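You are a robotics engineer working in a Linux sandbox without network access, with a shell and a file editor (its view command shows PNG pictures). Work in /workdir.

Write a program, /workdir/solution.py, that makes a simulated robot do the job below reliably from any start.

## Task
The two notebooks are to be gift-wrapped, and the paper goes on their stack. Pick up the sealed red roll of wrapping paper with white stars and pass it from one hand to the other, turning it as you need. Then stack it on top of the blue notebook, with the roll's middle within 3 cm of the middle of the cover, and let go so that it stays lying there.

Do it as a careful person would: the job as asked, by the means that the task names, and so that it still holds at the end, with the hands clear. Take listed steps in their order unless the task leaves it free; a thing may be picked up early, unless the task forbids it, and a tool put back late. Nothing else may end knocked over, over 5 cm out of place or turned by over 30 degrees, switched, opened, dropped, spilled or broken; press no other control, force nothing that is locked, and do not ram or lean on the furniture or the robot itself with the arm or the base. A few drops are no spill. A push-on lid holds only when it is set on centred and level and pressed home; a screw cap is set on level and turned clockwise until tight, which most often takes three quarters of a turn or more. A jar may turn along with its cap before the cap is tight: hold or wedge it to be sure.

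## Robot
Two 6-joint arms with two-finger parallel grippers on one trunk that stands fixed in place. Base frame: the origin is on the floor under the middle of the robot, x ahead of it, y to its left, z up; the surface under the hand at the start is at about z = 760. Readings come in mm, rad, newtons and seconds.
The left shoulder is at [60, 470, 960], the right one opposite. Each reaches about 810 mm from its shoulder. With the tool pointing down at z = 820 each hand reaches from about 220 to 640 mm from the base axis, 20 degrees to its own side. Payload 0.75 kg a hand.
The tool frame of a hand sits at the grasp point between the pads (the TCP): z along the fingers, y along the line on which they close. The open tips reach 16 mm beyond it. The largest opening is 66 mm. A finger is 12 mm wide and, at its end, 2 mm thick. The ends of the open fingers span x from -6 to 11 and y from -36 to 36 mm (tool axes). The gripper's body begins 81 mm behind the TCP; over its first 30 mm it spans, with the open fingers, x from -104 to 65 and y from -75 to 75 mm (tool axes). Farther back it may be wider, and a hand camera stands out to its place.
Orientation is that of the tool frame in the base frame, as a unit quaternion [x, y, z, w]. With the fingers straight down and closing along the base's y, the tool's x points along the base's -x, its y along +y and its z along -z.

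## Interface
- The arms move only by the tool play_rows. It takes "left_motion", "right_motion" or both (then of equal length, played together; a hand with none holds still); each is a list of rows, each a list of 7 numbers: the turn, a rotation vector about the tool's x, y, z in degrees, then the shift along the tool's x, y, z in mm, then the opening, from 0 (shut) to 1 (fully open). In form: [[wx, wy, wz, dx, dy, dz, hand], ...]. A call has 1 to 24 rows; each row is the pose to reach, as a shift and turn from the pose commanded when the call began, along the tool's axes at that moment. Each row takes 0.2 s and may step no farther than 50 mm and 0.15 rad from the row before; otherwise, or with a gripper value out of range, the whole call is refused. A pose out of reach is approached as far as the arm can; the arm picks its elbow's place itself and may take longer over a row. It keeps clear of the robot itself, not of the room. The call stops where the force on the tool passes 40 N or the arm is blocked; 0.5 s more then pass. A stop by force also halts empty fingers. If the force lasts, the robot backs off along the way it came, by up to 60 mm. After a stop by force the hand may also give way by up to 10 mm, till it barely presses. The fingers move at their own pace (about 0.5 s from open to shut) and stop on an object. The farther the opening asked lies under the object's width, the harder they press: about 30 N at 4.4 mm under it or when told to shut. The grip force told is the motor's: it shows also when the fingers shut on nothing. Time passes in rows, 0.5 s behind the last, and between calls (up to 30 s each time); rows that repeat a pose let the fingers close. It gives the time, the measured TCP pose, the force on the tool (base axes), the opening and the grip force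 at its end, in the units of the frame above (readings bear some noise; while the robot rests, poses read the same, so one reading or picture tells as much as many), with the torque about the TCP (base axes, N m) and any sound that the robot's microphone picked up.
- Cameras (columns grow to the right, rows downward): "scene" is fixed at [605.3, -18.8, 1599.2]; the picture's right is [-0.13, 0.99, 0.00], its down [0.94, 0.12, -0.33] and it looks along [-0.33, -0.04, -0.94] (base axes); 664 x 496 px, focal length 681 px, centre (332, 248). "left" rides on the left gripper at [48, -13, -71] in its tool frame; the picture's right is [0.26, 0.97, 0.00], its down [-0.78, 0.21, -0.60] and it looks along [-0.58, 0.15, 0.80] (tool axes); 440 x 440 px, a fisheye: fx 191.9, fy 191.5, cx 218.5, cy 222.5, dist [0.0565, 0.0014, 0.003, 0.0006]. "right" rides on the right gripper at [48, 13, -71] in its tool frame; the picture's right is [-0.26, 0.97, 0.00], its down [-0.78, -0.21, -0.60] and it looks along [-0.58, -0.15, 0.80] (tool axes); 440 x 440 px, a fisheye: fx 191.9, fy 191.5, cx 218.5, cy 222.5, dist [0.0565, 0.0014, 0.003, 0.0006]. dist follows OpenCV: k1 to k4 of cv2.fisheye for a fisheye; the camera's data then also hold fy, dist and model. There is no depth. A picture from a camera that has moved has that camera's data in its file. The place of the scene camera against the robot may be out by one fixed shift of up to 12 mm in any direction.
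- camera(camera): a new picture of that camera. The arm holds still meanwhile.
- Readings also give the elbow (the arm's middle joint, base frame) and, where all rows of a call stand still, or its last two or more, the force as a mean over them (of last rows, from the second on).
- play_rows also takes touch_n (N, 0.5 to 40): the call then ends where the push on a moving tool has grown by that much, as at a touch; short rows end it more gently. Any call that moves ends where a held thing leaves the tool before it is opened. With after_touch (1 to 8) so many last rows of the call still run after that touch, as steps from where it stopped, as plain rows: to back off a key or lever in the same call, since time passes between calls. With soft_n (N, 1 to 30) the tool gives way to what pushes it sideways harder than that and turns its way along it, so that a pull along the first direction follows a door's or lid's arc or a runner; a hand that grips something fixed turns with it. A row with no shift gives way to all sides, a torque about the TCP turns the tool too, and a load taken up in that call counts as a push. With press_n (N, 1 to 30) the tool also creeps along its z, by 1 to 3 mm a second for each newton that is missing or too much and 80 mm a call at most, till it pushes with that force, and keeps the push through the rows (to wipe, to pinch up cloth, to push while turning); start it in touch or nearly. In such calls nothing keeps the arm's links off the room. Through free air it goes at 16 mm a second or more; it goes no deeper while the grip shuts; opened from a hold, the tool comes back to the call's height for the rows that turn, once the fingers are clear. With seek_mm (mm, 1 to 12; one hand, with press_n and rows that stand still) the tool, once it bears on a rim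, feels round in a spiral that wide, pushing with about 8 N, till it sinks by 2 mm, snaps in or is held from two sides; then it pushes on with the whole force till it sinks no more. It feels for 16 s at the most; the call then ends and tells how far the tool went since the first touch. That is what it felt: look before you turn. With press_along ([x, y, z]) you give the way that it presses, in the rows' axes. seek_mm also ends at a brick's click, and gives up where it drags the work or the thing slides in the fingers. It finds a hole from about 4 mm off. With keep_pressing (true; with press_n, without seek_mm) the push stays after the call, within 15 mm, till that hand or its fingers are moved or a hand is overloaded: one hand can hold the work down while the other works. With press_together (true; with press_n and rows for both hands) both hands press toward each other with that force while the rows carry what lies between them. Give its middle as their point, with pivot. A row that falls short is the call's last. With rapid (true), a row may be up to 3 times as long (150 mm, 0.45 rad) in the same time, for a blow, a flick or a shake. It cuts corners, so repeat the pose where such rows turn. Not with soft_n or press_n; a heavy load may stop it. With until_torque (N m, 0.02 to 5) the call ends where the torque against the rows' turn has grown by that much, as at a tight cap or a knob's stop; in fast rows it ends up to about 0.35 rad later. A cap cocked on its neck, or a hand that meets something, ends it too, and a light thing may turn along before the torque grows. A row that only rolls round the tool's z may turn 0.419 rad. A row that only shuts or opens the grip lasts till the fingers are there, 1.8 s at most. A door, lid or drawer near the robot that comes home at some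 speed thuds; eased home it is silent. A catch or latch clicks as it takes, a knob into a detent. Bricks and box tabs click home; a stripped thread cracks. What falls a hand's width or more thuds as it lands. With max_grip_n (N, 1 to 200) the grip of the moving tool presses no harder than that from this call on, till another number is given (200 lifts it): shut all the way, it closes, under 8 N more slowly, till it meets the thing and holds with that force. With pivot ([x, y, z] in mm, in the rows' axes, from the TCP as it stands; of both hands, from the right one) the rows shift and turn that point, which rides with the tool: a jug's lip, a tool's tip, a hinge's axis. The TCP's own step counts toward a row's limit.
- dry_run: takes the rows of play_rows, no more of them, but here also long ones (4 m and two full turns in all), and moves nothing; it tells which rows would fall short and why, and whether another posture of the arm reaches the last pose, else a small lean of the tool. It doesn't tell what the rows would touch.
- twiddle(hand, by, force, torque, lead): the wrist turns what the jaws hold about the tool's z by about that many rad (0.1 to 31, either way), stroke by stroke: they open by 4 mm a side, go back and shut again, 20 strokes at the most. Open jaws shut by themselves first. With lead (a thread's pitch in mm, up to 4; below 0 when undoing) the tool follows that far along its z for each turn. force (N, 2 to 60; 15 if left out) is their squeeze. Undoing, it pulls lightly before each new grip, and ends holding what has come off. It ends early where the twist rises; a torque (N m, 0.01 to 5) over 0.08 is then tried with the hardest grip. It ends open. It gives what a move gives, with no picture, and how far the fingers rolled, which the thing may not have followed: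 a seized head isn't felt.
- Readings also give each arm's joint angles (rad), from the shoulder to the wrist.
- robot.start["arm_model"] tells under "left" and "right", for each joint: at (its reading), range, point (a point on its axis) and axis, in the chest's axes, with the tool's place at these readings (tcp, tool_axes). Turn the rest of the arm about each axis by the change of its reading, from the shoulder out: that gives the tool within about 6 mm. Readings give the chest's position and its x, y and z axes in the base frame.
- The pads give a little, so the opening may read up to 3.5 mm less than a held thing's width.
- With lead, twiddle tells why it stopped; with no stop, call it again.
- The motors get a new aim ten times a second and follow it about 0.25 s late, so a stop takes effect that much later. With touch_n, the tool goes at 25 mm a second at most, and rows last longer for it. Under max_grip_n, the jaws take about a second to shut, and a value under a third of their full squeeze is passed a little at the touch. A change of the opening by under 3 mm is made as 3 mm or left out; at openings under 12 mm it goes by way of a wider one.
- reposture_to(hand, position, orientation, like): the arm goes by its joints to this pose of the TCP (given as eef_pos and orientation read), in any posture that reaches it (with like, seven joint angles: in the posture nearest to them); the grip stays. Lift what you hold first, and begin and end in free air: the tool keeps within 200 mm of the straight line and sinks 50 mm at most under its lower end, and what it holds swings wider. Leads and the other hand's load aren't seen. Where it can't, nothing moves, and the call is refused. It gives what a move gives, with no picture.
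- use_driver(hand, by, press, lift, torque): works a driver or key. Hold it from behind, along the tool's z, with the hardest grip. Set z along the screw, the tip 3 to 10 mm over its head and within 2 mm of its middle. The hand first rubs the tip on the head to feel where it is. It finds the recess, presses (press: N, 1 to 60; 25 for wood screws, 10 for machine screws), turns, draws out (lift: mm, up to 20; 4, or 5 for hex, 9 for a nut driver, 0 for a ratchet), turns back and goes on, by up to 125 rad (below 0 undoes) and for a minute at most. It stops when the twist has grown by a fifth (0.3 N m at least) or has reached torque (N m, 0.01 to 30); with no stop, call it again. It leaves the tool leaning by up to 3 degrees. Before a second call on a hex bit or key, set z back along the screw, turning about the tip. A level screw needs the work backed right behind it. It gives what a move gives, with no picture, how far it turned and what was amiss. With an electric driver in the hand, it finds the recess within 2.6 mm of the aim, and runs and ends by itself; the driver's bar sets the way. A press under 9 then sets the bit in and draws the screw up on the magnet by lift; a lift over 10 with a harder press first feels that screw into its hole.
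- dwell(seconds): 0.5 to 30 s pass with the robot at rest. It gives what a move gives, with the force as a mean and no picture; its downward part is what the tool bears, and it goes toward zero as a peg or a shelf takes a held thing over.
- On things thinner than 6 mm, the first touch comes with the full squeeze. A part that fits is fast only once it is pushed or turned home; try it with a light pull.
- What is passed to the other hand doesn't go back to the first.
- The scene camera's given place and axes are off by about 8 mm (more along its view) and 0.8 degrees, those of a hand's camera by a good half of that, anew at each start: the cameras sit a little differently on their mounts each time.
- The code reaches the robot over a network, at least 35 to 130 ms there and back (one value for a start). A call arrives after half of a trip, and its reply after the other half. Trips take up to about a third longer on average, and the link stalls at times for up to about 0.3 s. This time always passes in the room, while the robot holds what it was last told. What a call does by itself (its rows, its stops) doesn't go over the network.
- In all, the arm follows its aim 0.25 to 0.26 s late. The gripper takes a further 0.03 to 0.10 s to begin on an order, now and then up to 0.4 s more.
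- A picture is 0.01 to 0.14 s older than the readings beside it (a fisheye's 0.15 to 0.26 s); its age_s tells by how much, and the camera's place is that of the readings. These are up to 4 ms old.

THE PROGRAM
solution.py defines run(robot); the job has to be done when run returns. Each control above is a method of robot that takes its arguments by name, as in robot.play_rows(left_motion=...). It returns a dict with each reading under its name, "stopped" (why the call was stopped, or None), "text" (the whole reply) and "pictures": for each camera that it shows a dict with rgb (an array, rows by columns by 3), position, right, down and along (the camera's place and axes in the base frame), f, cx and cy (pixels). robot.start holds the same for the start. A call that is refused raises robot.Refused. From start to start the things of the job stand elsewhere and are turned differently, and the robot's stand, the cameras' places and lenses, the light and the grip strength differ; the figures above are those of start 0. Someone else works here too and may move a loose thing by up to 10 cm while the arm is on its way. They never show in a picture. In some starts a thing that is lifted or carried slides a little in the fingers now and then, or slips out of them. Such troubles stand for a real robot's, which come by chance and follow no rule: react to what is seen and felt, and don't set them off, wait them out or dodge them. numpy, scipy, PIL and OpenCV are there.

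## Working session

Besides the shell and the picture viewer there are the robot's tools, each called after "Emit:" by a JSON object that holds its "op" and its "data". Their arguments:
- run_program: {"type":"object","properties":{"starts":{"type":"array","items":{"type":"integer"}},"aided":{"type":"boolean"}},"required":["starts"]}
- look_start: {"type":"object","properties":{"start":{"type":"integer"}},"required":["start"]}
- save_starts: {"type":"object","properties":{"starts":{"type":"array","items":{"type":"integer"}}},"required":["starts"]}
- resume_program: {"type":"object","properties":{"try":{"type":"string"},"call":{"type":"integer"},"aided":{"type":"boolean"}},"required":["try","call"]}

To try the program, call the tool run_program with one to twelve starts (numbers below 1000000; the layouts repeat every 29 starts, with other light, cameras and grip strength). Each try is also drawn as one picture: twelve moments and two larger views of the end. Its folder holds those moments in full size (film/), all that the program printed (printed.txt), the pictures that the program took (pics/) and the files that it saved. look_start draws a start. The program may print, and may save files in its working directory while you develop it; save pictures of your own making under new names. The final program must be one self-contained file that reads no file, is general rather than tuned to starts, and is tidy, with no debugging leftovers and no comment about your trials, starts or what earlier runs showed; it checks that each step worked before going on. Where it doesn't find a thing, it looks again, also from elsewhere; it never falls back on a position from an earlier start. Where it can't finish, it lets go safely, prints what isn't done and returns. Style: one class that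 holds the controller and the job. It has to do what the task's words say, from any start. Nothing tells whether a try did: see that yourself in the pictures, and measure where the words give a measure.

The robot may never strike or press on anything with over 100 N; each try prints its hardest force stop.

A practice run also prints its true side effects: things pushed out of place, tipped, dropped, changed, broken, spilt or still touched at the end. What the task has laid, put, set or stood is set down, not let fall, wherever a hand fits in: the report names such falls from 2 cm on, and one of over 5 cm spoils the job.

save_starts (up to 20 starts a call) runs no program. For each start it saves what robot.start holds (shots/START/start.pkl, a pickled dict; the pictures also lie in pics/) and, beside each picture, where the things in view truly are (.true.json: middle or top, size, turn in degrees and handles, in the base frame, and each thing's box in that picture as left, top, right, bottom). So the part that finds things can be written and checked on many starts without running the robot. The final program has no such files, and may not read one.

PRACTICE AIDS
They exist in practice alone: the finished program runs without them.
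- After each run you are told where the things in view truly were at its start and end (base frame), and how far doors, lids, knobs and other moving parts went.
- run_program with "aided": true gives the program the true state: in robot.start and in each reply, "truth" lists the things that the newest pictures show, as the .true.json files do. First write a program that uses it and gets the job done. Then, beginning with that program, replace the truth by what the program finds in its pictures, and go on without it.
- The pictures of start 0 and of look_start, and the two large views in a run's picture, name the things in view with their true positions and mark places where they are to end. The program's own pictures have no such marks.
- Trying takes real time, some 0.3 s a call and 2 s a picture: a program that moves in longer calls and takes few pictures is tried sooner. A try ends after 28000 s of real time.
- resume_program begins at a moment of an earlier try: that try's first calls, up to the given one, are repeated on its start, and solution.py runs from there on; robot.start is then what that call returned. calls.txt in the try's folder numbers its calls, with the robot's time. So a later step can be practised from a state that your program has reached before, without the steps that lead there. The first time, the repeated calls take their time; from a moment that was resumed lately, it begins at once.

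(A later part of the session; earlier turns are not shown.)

View /workdir/pics/handover.png

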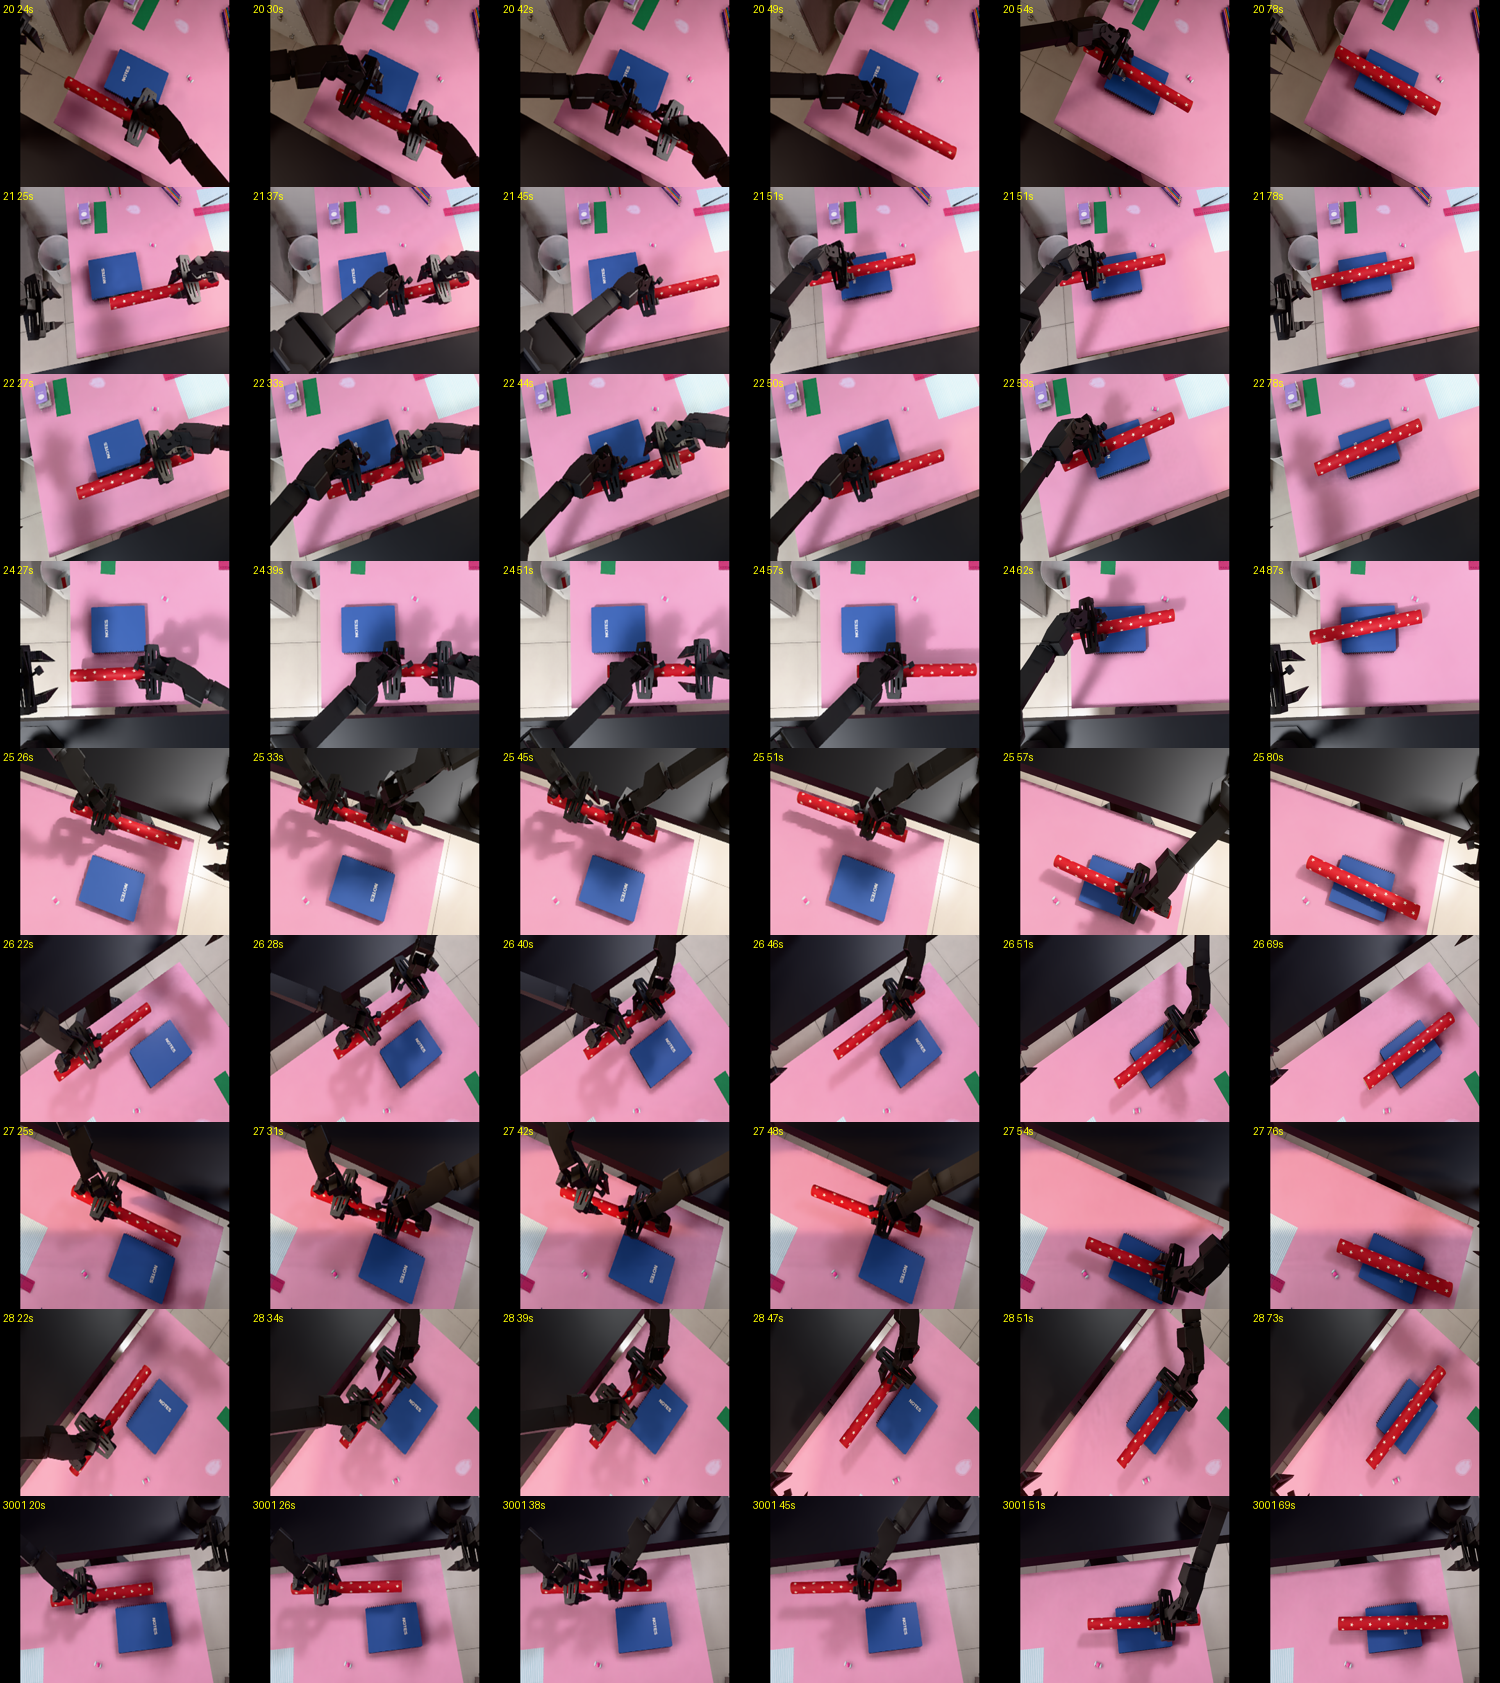

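Emit:
{"op": "run_program", "data": {"starts": [5822,11623,17427,23221,29009,34811,40619,46405,52224,58028,87026,290003]}}

```text
start 5822: the program ran to its end; ended at 85 s after 79 calls; force stops 0; side effects: none; picture: runs/024_start5822/film.png
truly, at the start (base frame, mm): sealed wrapping paper roll middle [333.0, 9.0, 782.0], turned -90.0 degrees; notebook middle [450.0, 23.0, 779.0], turned 0.0 degrees; notebook middle [450.0, 23.0, 766.0], turned 0.0 degrees; bonbon charm middle [554.0, -166.0, 763.0], turned -117.0 degrees; punch ram middle [710.0, 270.0, 793.0], slid to -0.0 (shut 0.0, open 10.0); punch lever middle [724.0, 270.0, 809.0], turned to -0.0 degrees (shut 0.0, open 12.0); paper strip middle [720.0, 200.0, 760.0], its own corners [[648.0, 236.0, 760.0], [643.0, 177.0, 760.0], [792.0, 164.0, 760.0], [797.0, 223.0, 760.0]], 100% lying open; circle punch middle [731.0, 270.0, 782.0], turned -90.0 degrees
truly, at the end (base frame, mm): sealed wrapping paper roll middle [452.0, 22.0, 808.0], turned -85.0 degrees; notebook middle [455.0, 28.0, 779.0], turned 0.0 degrees; striped card middle [625.0, -395.0, 760.0], its own corners [[475.0, -286.0, 760.0], [473.0, -500.0, 760.0], [770.0, -504.0, 760.0], [772.0, -289.0, 760.0]], 100% lying open; bonbon charm middle [554.0, -166.0, 763.0], turned -117.0 degrees; ruler middle [664.0, -405.0, 761.0], turned -91.0 degrees; notebook middle [450.0, 23.0, 766.0], turned 0.0 degrees; creasing pen middle [560.0, -674.0, 765.0], turned 6.0 degrees; graphite pencil middle [707.0, -363.0, 764.0], turned 106.0 degrees; punch ram middle [710.0, 270.0, 793.0], slid to -0.0 (shut 0.0, open 10.0)
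truly, parts that move: punch ram slides from 0 (shut) to 10 (open) mm: -0 at the start, -0 to -0 on the way, -0 at the end; punch lever turns from 0 (shut) to 12 (open) degrees: -0 at the start, -0 to -0 on the way, -0 at the end
Done: the roll lies on the notebook, 5 mm from its middle.

start 11623: the program ran to its end; ended at 75 s after 65 calls; force stops 0; side effects: none; picture: runs/024_start11623/film.png
truly, at the start (base frame, mm): sealed wrapping paper roll middle [282.0, -86.0, 782.0], turned -90.0 degrees; notebook middle [396.0, -20.0, 779.0], turned 0.0 degrees; notebook middle [396.0, -20.0, 766.0], turned 0.0 degrees; bonbon charm middle [500.0, -210.0, 763.0], turned -117.0 degrees
truly, at the end (base frame, mm): sealed wrapping paper roll middle [397.0, -26.0, 808.0], turned -90.0 degrees; notebook middle [399.0, -23.0, 779.0], turned 1.0 degrees; bonbon charm middle [500.0, -210.0, 763.0], turned -117.0 degrees; striped card middle [625.0, -396.0, 760.0], its own corners [[475.0, -286.0, 760.0], [473.0, -500.0, 760.0], [770.0, -504.0, 760.0], [772.0, -289.0, 760.0]], 100% lying open; ruler middle [664.0, -405.0, 761.0], turned -91.0 degrees; notebook middle [396.0, -20.0, 766.0], turned 0.0 degrees; graphite pencil middle [707.0, -363.0, 764.0], turned 106.0 degrees
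truly, parts that move: punch ram slides from 0 (shut) to 10 (open) mm: -0 at the start, -0 to -0 on the way, -0 at the end; punch lever turns from 0 (shut) to 12 (open) degrees: -0 at the start, -0 to -0 on the way, -0 at the end
Done: the roll lies on the notebook, 3 mm from its middle.

start 17427: the program ran to its end; ended at 84 s after 76 calls; force stops 0; side effects: none; picture: runs/024_start17427/film.png
truly, at the start (base frame, mm): sealed wrapping paper roll middle [336.0, 37.0, 782.0], turned -90.0 degrees; notebook middle [450.0, 156.0, 779.0], turned 0.0 degrees; notebook middle [450.0, 156.0, 766.0], turned 0.0 degrees; bonbon charm middle [554.0, -34.0, 763.0], turned -117.0 degrees; punch ram middle [710.0, 320.0, 793.0], slid to -0.0 (shut 0.0, open 10.0); punch lever middle [724.0, 320.0, 809.0], turned to -0.0 degrees (shut 0.0, open 12.0); paper strip middle [720.0, 250.0, 760.0], its own corners [[648.0, 286.0, 760.0], [643.0, 227.0, 760.0], [792.0, 213.0, 760.0], [797.0, 273.0, 760.0]], 100% lying open; circle punch middle [731.0, 320.0, 782.0], turned -90.0 degrees
truly, at the end (base frame, mm): sealed wrapping paper roll middle [453.0, 156.0, 808.0], turned -84.0 degrees; notebook middle [450.0, 156.0, 779.0], turned 0.0 degrees; notebook middle [450.0, 156.0, 766.0], turned 0.0 degrees; striped card middle [625.0, -346.0, 760.0], its own corners [[475.0, -236.0, 760.0], [473.0, -450.0, 760.0], [770.0, -454.0, 760.0], [772.0, -239.0, 760.0]], 100% lying open; ruler middle [664.0, -355.0, 761.0], turned -91.0 degrees; paper burnisher middle [551.0, -685.0, 763.0], turned -4.0 degrees; graphite pencil middle [707.0, -313.0, 764.0], turned 106.0 degrees
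truly, parts that move: punch ram slides from 0 (shut) to 10 (open) mm: -0 at the start, -0 to -0 on the way, -0 at the end; punch lever turns from 0 (shut) to 12 (open) degrees: -0 at the start, -0 to -0 on the way, -0 at the end
Done: the roll lies on the notebook, 2 mm from its middle.

start 23221: the program ran to its end; ended at 78 s after 70 calls; force stops 0; side effects: none; picture: runs/024_start23221/film.png
truly, at the start (base frame, mm): sealed wrapping paper roll middle [335.0, 21.0, 782.0], turned -90.0 degrees; notebook middle [450.0, 172.0, 779.0], turned 0.0 degrees; notebook middle [450.0, 172.0, 766.0], turned 0.0 degrees; bonbon charm middle [554.0, -18.0, 763.0], turned -117.0 degrees; circle punch middle [731.0, 270.0, 782.0], turned -90.0 degrees
truly, at the end (base frame, mm): sealed wrapping paper roll middle [453.0, 173.0, 808.0], turned -89.0 degrees; notebook middle [450.0, 172.0, 779.0], turned 0.0 degrees; notebook middle [450.0, 172.0, 766.0], turned 0.0 degrees; striped card middle [625.0, -396.0, 760.0], its own corners [[475.0, -286.0, 760.0], [473.0, -500.0, 760.0], [770.0, -504.0, 760.0], [772.0, -289.0, 760.0]], 100% lying open; ruler middle [664.0, -405.0, 761.0], turned -91.0 degrees; graphite pencil middle [707.0, -363.0, 764.0], turned 106.0 degrees; punch ram middle [710.0, 270.0, 793.0], slid to -0.0 (shut 0.0, open 10.0)
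truly, parts that move: punch ram slides from 0 (shut) to 10 (open) mm: -0 at the start, -0 to -0 on the way, -0 at the end; punch lever turns from 0 (shut) to 12 (open) degrees: -0 at the start, -0 to -0 on the way, -0 at the end
Done: the roll lies on the notebook, 0 mm from its middle.

start 29009: the program ran to its end; ended at 80 s after 73 calls; force stops 0; side effects: none; picture: runs/024_start29009/film.png
truly, at the start (base frame, mm): sealed wrapping paper roll middle [220.0, 21.0, 782.0], turned -90.0 degrees; notebook middle [410.0, 30.0, 779.0], turned 0.0 degrees; notebook middle [410.0, 30.0, 766.0], turned 0.0 degrees; bonbon charm middle [514.0, -160.0, 763.0], turned -117.0 degrees; punch ram middle [710.0, 320.0, 793.0], slid to -0.0 (shut 0.0, open 10.0); paper strip middle [720.0, 250.0, 760.0], its own corners [[648.0, 286.0, 760.0], [643.0, 227.0, 760.0], [792.0, 213.0, 760.0], [797.0, 273.0, 760.0]], 100% lying open; punch lever middle [724.0, 320.0, 809.0], turned to -0.0 degrees (shut 0.0, open 12.0); circle punch middle [731.0, 320.0, 782.0], turned -90.0 degrees; striped card middle [625.0, -346.0, 760.0], its own corners [[475.0, -236.0, 760.0], [473.0, -450.0, 760.0], [770.0, -454.0, 760.0], [772.0, -239.0, 760.0]], 100% lying open
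truly, at the end (base frame, mm): sealed wrapping paper roll middle [403.0, 31.0, 808.0], turned -87.0 degrees; notebook middle [410.0, 30.0, 779.0], turned 0.0 degrees; bonbon charm middle [514.0, -160.0, 763.0], turned -117.0 degrees; striped card middle [625.0, -346.0, 760.0], its own corners [[475.0, -236.0, 760.0], [473.0, -450.0, 760.0], [770.0, -454.0, 760.0], [772.0, -239.0, 760.0]], 100% lying open; ruler middle [664.0, -355.0, 761.0], turned -91.0 degrees; notebook middle [410.0, 30.0, 766.0], turned 0.0 degrees; graphite pencil middle [707.0, -313.0, 764.0], turned 106.0 degrees
truly, parts that move: punch ram slides from 0 (shut) to 10 (open) mm: -0 at the start, -0 to -0 on the way, -0 at the end; punch lever turns from 0 (shut) to 12 (open) degrees: -0 at the start, -0 to -0 on the way, -0 at the end
Done: the roll lies on the notebook, 4 mm from its middle.

start 34811: the program ran to its end; ended at 75 s after 71 calls; force stops 0; side effects: none; picture: runs/024_start34811/film.png
truly, at the start (base frame, mm): sealed wrapping paper roll middle [225.0, -37.0, 782.0], turned -90.0 degrees; notebook middle [382.0, -70.0, 779.0], turned 0.0 degrees; notebook middle [382.0, -70.0, 766.0], turned 0.0 degrees; bonbon charm middle [486.0, -260.0, 763.0], turned -117.0 degrees; striped card middle [625.0, -446.0, 760.0], its own corners [[475.0, -336.0, 760.0], [473.0, -550.0, 760.0], [770.0, -554.0, 760.0], [772.0, -339.0, 760.0]], 100% lying open; ruler middle [664.0, -455.0, 761.0], turned -91.0 degrees; graphite pencil middle [707.0, -413.0, 764.0], turned 106.0 degrees; punch ram middle [710.0, 220.0, 793.0], slid to -0.0 (shut 0.0, open 10.0); paper strip middle [720.0, 150.0, 760.0], its own corners [[648.0, 186.0, 760.0], [643.0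, 127.0, 760.0], [792.0, 113.0, 760.0], [797.0, 173.0, 760.0]], 100% lying open; punch lever middle [724.0, 220.0, 809.0], turned to -0.0 degrees (shut 0.0, open 12.0)
truly, at the end (base frame, mm): sealed wrapping paper roll middle [392.0, -71.0, 808.0], turned -89.0 degrees; notebook middle [382.0, -70.0, 779.0], turned 0.0 degrees; bonbon charm middle [486.0, -260.0, 763.0], turned -117.0 degrees; notebook middle [382.0, -70.0, 766.0], turned 0.0 degrees; striped card middle [625.0, -446.0, 760.0], its own corners [[475.0, -336.0, 760.0], [473.0, -550.0, 760.0], [770.0, -554.0, 760.0], [772.0, -339.0, 760.0]], 100% lying open; ruler middle [664.0, -455.0, 761.0], turned -91.0 degrees; graphite pencil middle [707.0, -413.0, 764.0], turned 106.0 degrees
truly, parts that move: punch ram slides from 0 (shut) to 10 (open) mm: -0 at the start, -0 to -0 on the way, -0 at the end; punch lever turns from 0 (shut) to 12 (open) degrees: -0 at the start, -0 to -0 on the way, -0 at the end
Done: the roll lies on the notebook, 11 mm from its middle.

start 40619: the program ran to its end; ended at 73 s after 67 calls; force stops 0; side effects: none; picture: runs/024_start40619/film.png
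truly, at the start (base frame, mm): sealed wrapping paper roll middle [252.0, 24.0, 782.0], turned -90.0 degrees; notebook middle [373.0, -20.0, 779.0], turned 0.0 degrees; notebook middle [373.0, -20.0, 766.0], turned 0.0 degrees; bonbon charm middle [477.0, -210.0, 763.0], turned -117.0 degrees; punch ram middle [710.0, 270.0, 793.0], slid to -0.0 (shut 0.0, open 10.0); paper strip middle [720.0, 200.0, 760.0], its own corners [[648.0, 236.0, 760.0], [643.0, 177.0, 760.0], [792.0, 164.0, 760.0], [797.0, 223.0, 760.0]], 100% lying open; punch lever middle [724.0, 270.0, 809.0], turned to -0.0 degrees (shut 0.0, open 12.0)
truly, at the end (base frame, mm): sealed wrapping paper roll middle [370.0, -16.0, 808.0], turned -88.0 degrees; notebook middle [373.0, -20.0, 779.0], turned 0.0 degrees; bonbon charm middle [477.0, -210.0, 763.0], turned -117.0 degrees; striped card middle [625.0, -395.0, 760.0], its own corners [[475.0, -286.0, 760.0], [473.0, -500.0, 760.0], [770.0, -504.0, 760.0], [772.0, -289.0, 760.0]], 100% lying open; notebook middle [373.0, -20.0, 766.0], turned 0.0 degrees; ruler middle [664.0, -405.0, 761.0], turned -91.0 degrees; graphite pencil middle [707.0, -363.0, 764.0], turned 106.0 degrees
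truly, parts that move: punch ram slides from 0 (shut) to 10 (open) mm: -0 at the start, -0 to -0 on the way, -0 at the end; punch lever turns from 0 (shut) to 12 (open) degrees: -0 at the start, -0 to -0 on the way, -0 at the end
Done: the roll lies on the notebook, 4 mm from its middle.

start 46405: the program ran to its end; ended at 76 s after 71 calls; force stops 0; side effects: none; picture: runs/024_start46405/film.png
truly, at the start (base frame, mm): sealed wrapping paper roll middle [235.0, 46.0, 782.0], turned -90.0 degrees; notebook middle [372.0, 30.0, 779.0], turned 0.0 degrees; notebook middle [372.0, 30.0, 766.0], turned 0.0 degrees; bonbon charm middle [476.0, -160.0, 763.0], turned -117.0 degrees
truly, at the end (base frame, mm): sealed wrapping paper roll middle [374.0, 30.0, 808.0], turned -88.0 degrees; notebook middle [372.0, 30.0, 779.0], turned 0.0 degrees; bonbon charm middle [476.0, -160.0, 763.0], turned -117.0 degrees; striped card middle [625.0, -345.0, 760.0], its own corners [[475.0, -236.0, 760.0], [473.0, -450.0, 760.0], [770.0, -454.0, 760.0], [772.0, -239.0, 760.0]], 100% lying open; notebook middle [372.0, 30.0, 766.0], turned 0.0 degrees; creasing pen middle [560.0, -624.0, 765.0], turned 6.0 degrees; ruler middle [664.0, -355.0, 761.0], turned -91.0 degrees; graphite pencil middle [707.0, -313.0, 764.0], turned 106.0 degrees
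truly, parts that move: punch ram slides from 0 (shut) to 10 (open) mm: -0 at the start, -0 to -0 on the way, -0 at the end; punch lever turns from 0 (shut) to 12 (open) degrees: -0 at the start, -0 to -0 on the way, -0 at the end
Done: the roll lies on the notebook, 3 mm from its middle.

start 52224: the program ran to its end; ended at 85 s after 73 calls; force stops 0; side effects: none; picture: runs/024_start52224/film.png
truly, at the start (base frame, mm): sealed wrapping paper roll middle [311.0, 135.0, 782.0], turned -90.0 degrees; notebook middle [450.0, 168.0, 779.0], turned 0.0 degrees; bonbon charm middle [554.0, -22.0, 763.0], turned -117.0 degrees; notebook middle [450.0, 168.0, 766.0], turned 0.0 degrees; punch ram middle [710.0, 270.0, 793.0], slid to -0.0 (shut 0.0, open 10.0); punch lever middle [724.0, 270.0, 809.0], turned to -0.0 degrees (shut 0.0, open 12.0); circle punch middle [731.0, 270.0, 782.0], turned -90.0 degrees; paper strip middle [720.0, 200.0, 760.0], its own corners [[648.0, 236.0, 760.0], [643.0, 177.0, 760.0], [792.0, 164.0, 760.0], [797.0, 223.0, 760.0]], 100% lying open
truly, at the end (base frame, mm): sealed wrapping paper roll middle [453.0, 167.0, 808.0], turned -81.0 degrees; notebook middle [450.0, 168.0, 779.0], turned 0.0 degrees; notebook middle [450.0, 168.0, 766.0], turned 0.0 degrees; striped card middle [625.0, -395.0, 760.0], its own corners [[475.0, -286.0, 760.0], [473.0, -500.0, 760.0], [770.0, -504.0, 760.0], [772.0, -289.0, 760.0]], 100% lying open; ruler middle [664.0, -405.0, 761.0], turned -91.0 degrees; graphite pencil middle [707.0, -363.0, 764.0], turned 106.0 degrees; punch lever middle [724.0, 270.0, 809.0], turned to -0.0 degrees (shut 0.0, open 12.0)
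truly, parts that move: punch ram slides from 0 (shut) to 10 (open) mm: -0 at the start, -0 to -0 on the way, -0 at the end; punch lever turns from 0 (shut) to 12 (open) degrees: -0 at the start, -0 to -0 on the way, -0 at the end
Done: the roll lies on the notebook, 4 mm from its middle.

start 58028: the program ran to its end; ended at 68 s after 62 calls; force stops 0; side effects: none; picture: runs/024_start58028/film.png
truly, at the start (base frame, mm): sealed wrapping paper roll middle [331.0, -105.0, 782.0], turned -90.0 degrees; notebook middle [450.0, 23.0, 779.0], turned 0.0 degrees; bonbon charm middle [554.0, -167.0, 763.0], turned -117.0 degrees; notebook middle [450.0, 23.0, 766.0], turned 0.0 degrees; striped card middle [625.0, -396.0, 760.0], its own corners [[475.0, -286.0, 760.0], [473.0, -500.0, 760.0], [770.0, -504.0, 760.0], [772.0, -289.0, 760.0]], 100% lying open; punch ram middle [710.0, 270.0, 793.0], slid to -0.0 (shut 0.0, open 10.0); punch lever middle [724.0, 270.0, 809.0], turned to -0.0 degrees (shut 0.0, open 12.0); ruler middle [664.0, -405.0, 761.0], turned -91.0 degrees; graphite pencil middle [707.0, -363.0, 764.0], turned 106.0 degrees; paper strip middle [720.0, 200.0, 760.0], its own corners [[648.0, 236.0, 760.0], [643.0, 177.0, 760.0], [792.0, 163.0, 760.0], [797.0, 223.0, 760.0]], 100% lying open; navy pencil middle [778.0, -144.0, 763.0], turned -151.0 degrees; circle punch middle [731.0, 270.0, 782.0], turned -90.0 degrees; coloured pencil middle [789.0, -147.0, 763.0], turned -151.0 degrees
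truly, at the end (base frame, mm): sealed wrapping paper roll middle [452.0, 24.0, 808.0], turned -93.0 degrees; notebook middle [450.0, 23.0, 779.0], turned 0.0 degrees; striped card middle [625.0, -396.0, 760.0], its own corners [[475.0, -286.0, 760.0], [473.0, -500.0, 760.0], [770.0, -504.0, 760.0], [772.0, -289.0, 760.0]], 100% lying open; bonbon charm middle [554.0, -167.0, 763.0], turned -117.0 degrees; ruler middle [664.0, -405.0, 761.0], turned -91.0 degrees; notebook middle [450.0, 23.0, 766.0], turned 0.0 degrees; creasing pen middle [560.0, -674.0, 765.0], turned 6.0 degrees; graphite pencil middle [707.0, -363.0, 764.0], turned 106.0 degrees
truly, parts that move: punch ram slides from 0 (shut) to 10 (open) mm: -0 at the start, -0 to -0 on the way, -0 at the end; punch lever turns from 0 (shut) to 12 (open) degrees: -0 at the start, -0 to -0 on the way, -0 at the end
Done: the roll lies on the notebook, 3 mm from its middle.

start 87026: the program ran to its end; ended at 68 s after 60 calls; force stops 0; side effects: none; picture: runs/024_start87026/film.png
truly, at the start (base frame, mm): sealed wrapping paper roll middle [359.0, -123.0, 782.0], turned -90.0 degrees; notebook middle [500.0, 51.0, 779.0], turned 0.0 degrees; notebook middle [500.0, 51.0, 766.0], turned 0.0 degrees; bonbon charm middle [604.0, -139.0, 763.0], turned -117.0 degrees; punch ram middle [760.0, 270.0, 793.0], slid to -0.0 (shut 0.0, open 10.0); punch lever middle [774.0, 270.0, 809.0], turned to -0.0 degrees (shut 0.0, open 12.0); paper strip middle [770.0, 200.0, 760.0], its own corners [[698.0, 236.0, 760.0], [693.0, 177.0, 760.0], [842.0, 163.0, 760.0], [847.0, 223.0, 760.0]], 100% lying open; circle punch middle [781.0, 270.0, 782.0], turned -90.0 degrees
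truly, at the end (base frame, mm): sealed wrapping paper roll middle [500.0, 52.0, 808.0], turned -91.0 degrees; notebook middle [500.0, 51.0, 779.0], turned 0.0 degrees; striped card middle [675.0, -396.0, 760.0], its own corners [[525.0, -286.0, 760.0], [523.0, -500.0, 760.0], [820.0, -504.0, 760.0], [822.0, -289.0, 760.0]], 100% lying open; bonbon charm middle [604.0, -139.0, 763.0], turned -117.0 degrees; notebook middle [500.0, 51.0, 766.0], turned 0.0 degrees; ruler middle [714.0, -405.0, 761.0], turned -91.0 degrees
truly, parts that move: punch ram slides from 0 (shut) to 10 (open) mm: -0 at the start, -0 to -0 on the way, -0 at the end; punch lever turns from 0 (shut) to 12 (open) degrees: -0 at the start, -0 to -0 on the way, -0 at the end
Done: the roll lies on the notebook, 3 mm from its middle.

start 290003: the program ran to its end; ended at 80 s after 73 calls; force stops 0; side effects: none; picture: runs/024_start290003/film.png
truly, at the start (base frame, mm): sealed wrapping paper roll middle [247.0, 8.0, 782.0], turned -90.0 degrees; notebook middle [450.0, 136.0, 779.0], turned 0.0 degrees; punch ram middle [710.0, 320.0, 793.0], slid to -0.0 (shut 0.0, open 10.0); punch lever middle [724.0, 320.0, 809.0], turned to -0.0 degrees (shut 0.0, open 12.0); notebook middle [450.0, 136.0, 766.0], turned 0.0 degrees; circle punch middle [731.0, 320.0, 782.0], turned -90.0 degrees; paper strip middle [720.0, 250.0, 760.0], its own corners [[648.0, 286.0, 760.0], [643.0, 227.0, 760.0], [792.0, 214.0, 760.0], [797.0, 273.0, 760.0]], 100% lying open; bonbon charm middle [554.0, -54.0, 763.0], turned -117.0 degrees
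truly, at the end (base frame, mm): sealed wrapping paper roll middle [449.0, 134.0, 808.0], turned -89.0 degrees; notebook middle [450.0, 136.0, 779.0], turned 0.0 degrees; notebook middle [450.0, 136.0, 766.0], turned 0.0 degrees; striped card middle [625.0, -345.0, 760.0], its own corners [[475.0, -236.0, 760.0], [473.0, -450.0, 760.0], [770.0, -454.0, 760.0], [772.0, -239.0, 760.0]], 100% lying open; ruler middle [664.0, -355.0, 761.0], turned -91.0 degrees; paper burnisher middle [552.0, -685.0, 763.0], turned -4.0 degrees; bonbon charm middle [554.0, -54.0, 763.0], turned -117.0 degrees; graphite pencil middle [707.0, -313.0, 764.0], turned 106.0 degrees
truly, parts that move: punch ram slides from 0 (shut) to 10 (open) mm: -0 at the start, -0 to -0 on the way, -0 at the end; punch lever turns from 0 (shut) to 12 (open) degrees: -0 at the start, -0 to -0 on the way, -0 at the end
Done: the roll lies on the notebook, 2 mm from its middle.
```

```bash
cd /workdir && md5sum solution.py runs/024_start5822/solution.py runs/023_start20/solution.py && python3 - <<'EOF'
import glob
from PIL import Image,ImageDraw
S=[5822,11623,17427,23221,29009,34811,40619,46405,52224,58028,87026,290003]
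W,H=200,150
im=Image.new('RGB',(W*6,H*len(S)))
for i,s in enumerate(S):
    F=sorted(glob.glob(f'runs/024_start{s}/film/*.png'))
    for j,k in enumerate((3,4,5,6,7,11)):
        t=Image.open(F[k]).convert('RGB').resize((W,H)); ImageDraw.Draw(t).text((3,3),f"{s} {F[k].split('_')[-1][:-4]}",fill='yellow'); im.paste(t,(j*W,i*H))
im.save('pics/handover2.png')
EOF
```

```text
9fd61f4d463b373ed6c793bf4bfd7a4f  solution.py
9fd61f4d463b373ed6c793bf4bfd7a4f  runs/024_start5822/solution.py
9fd61f4d463b373ed6c793bf4bfd7a4f  runs/023_start20/solution.py
```

View /workdir/pics/handover2.png

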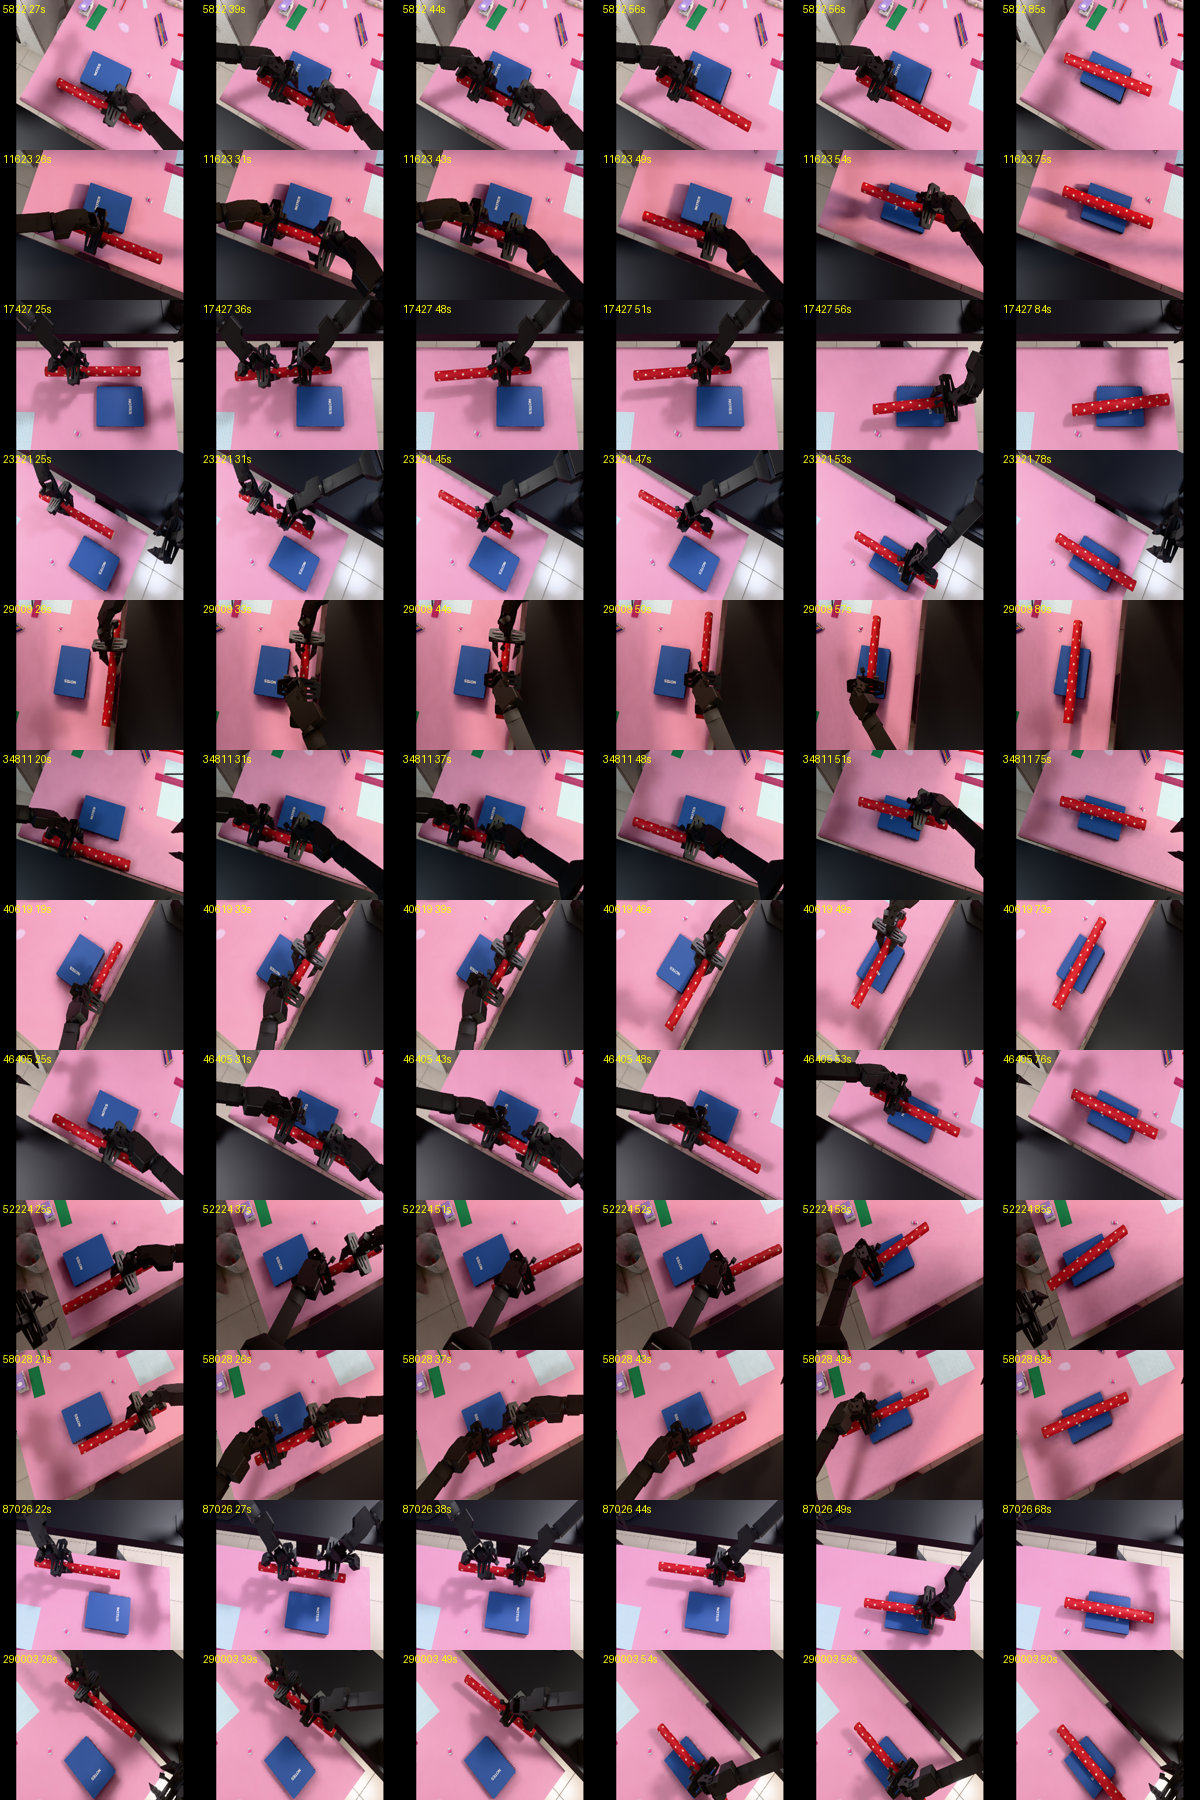

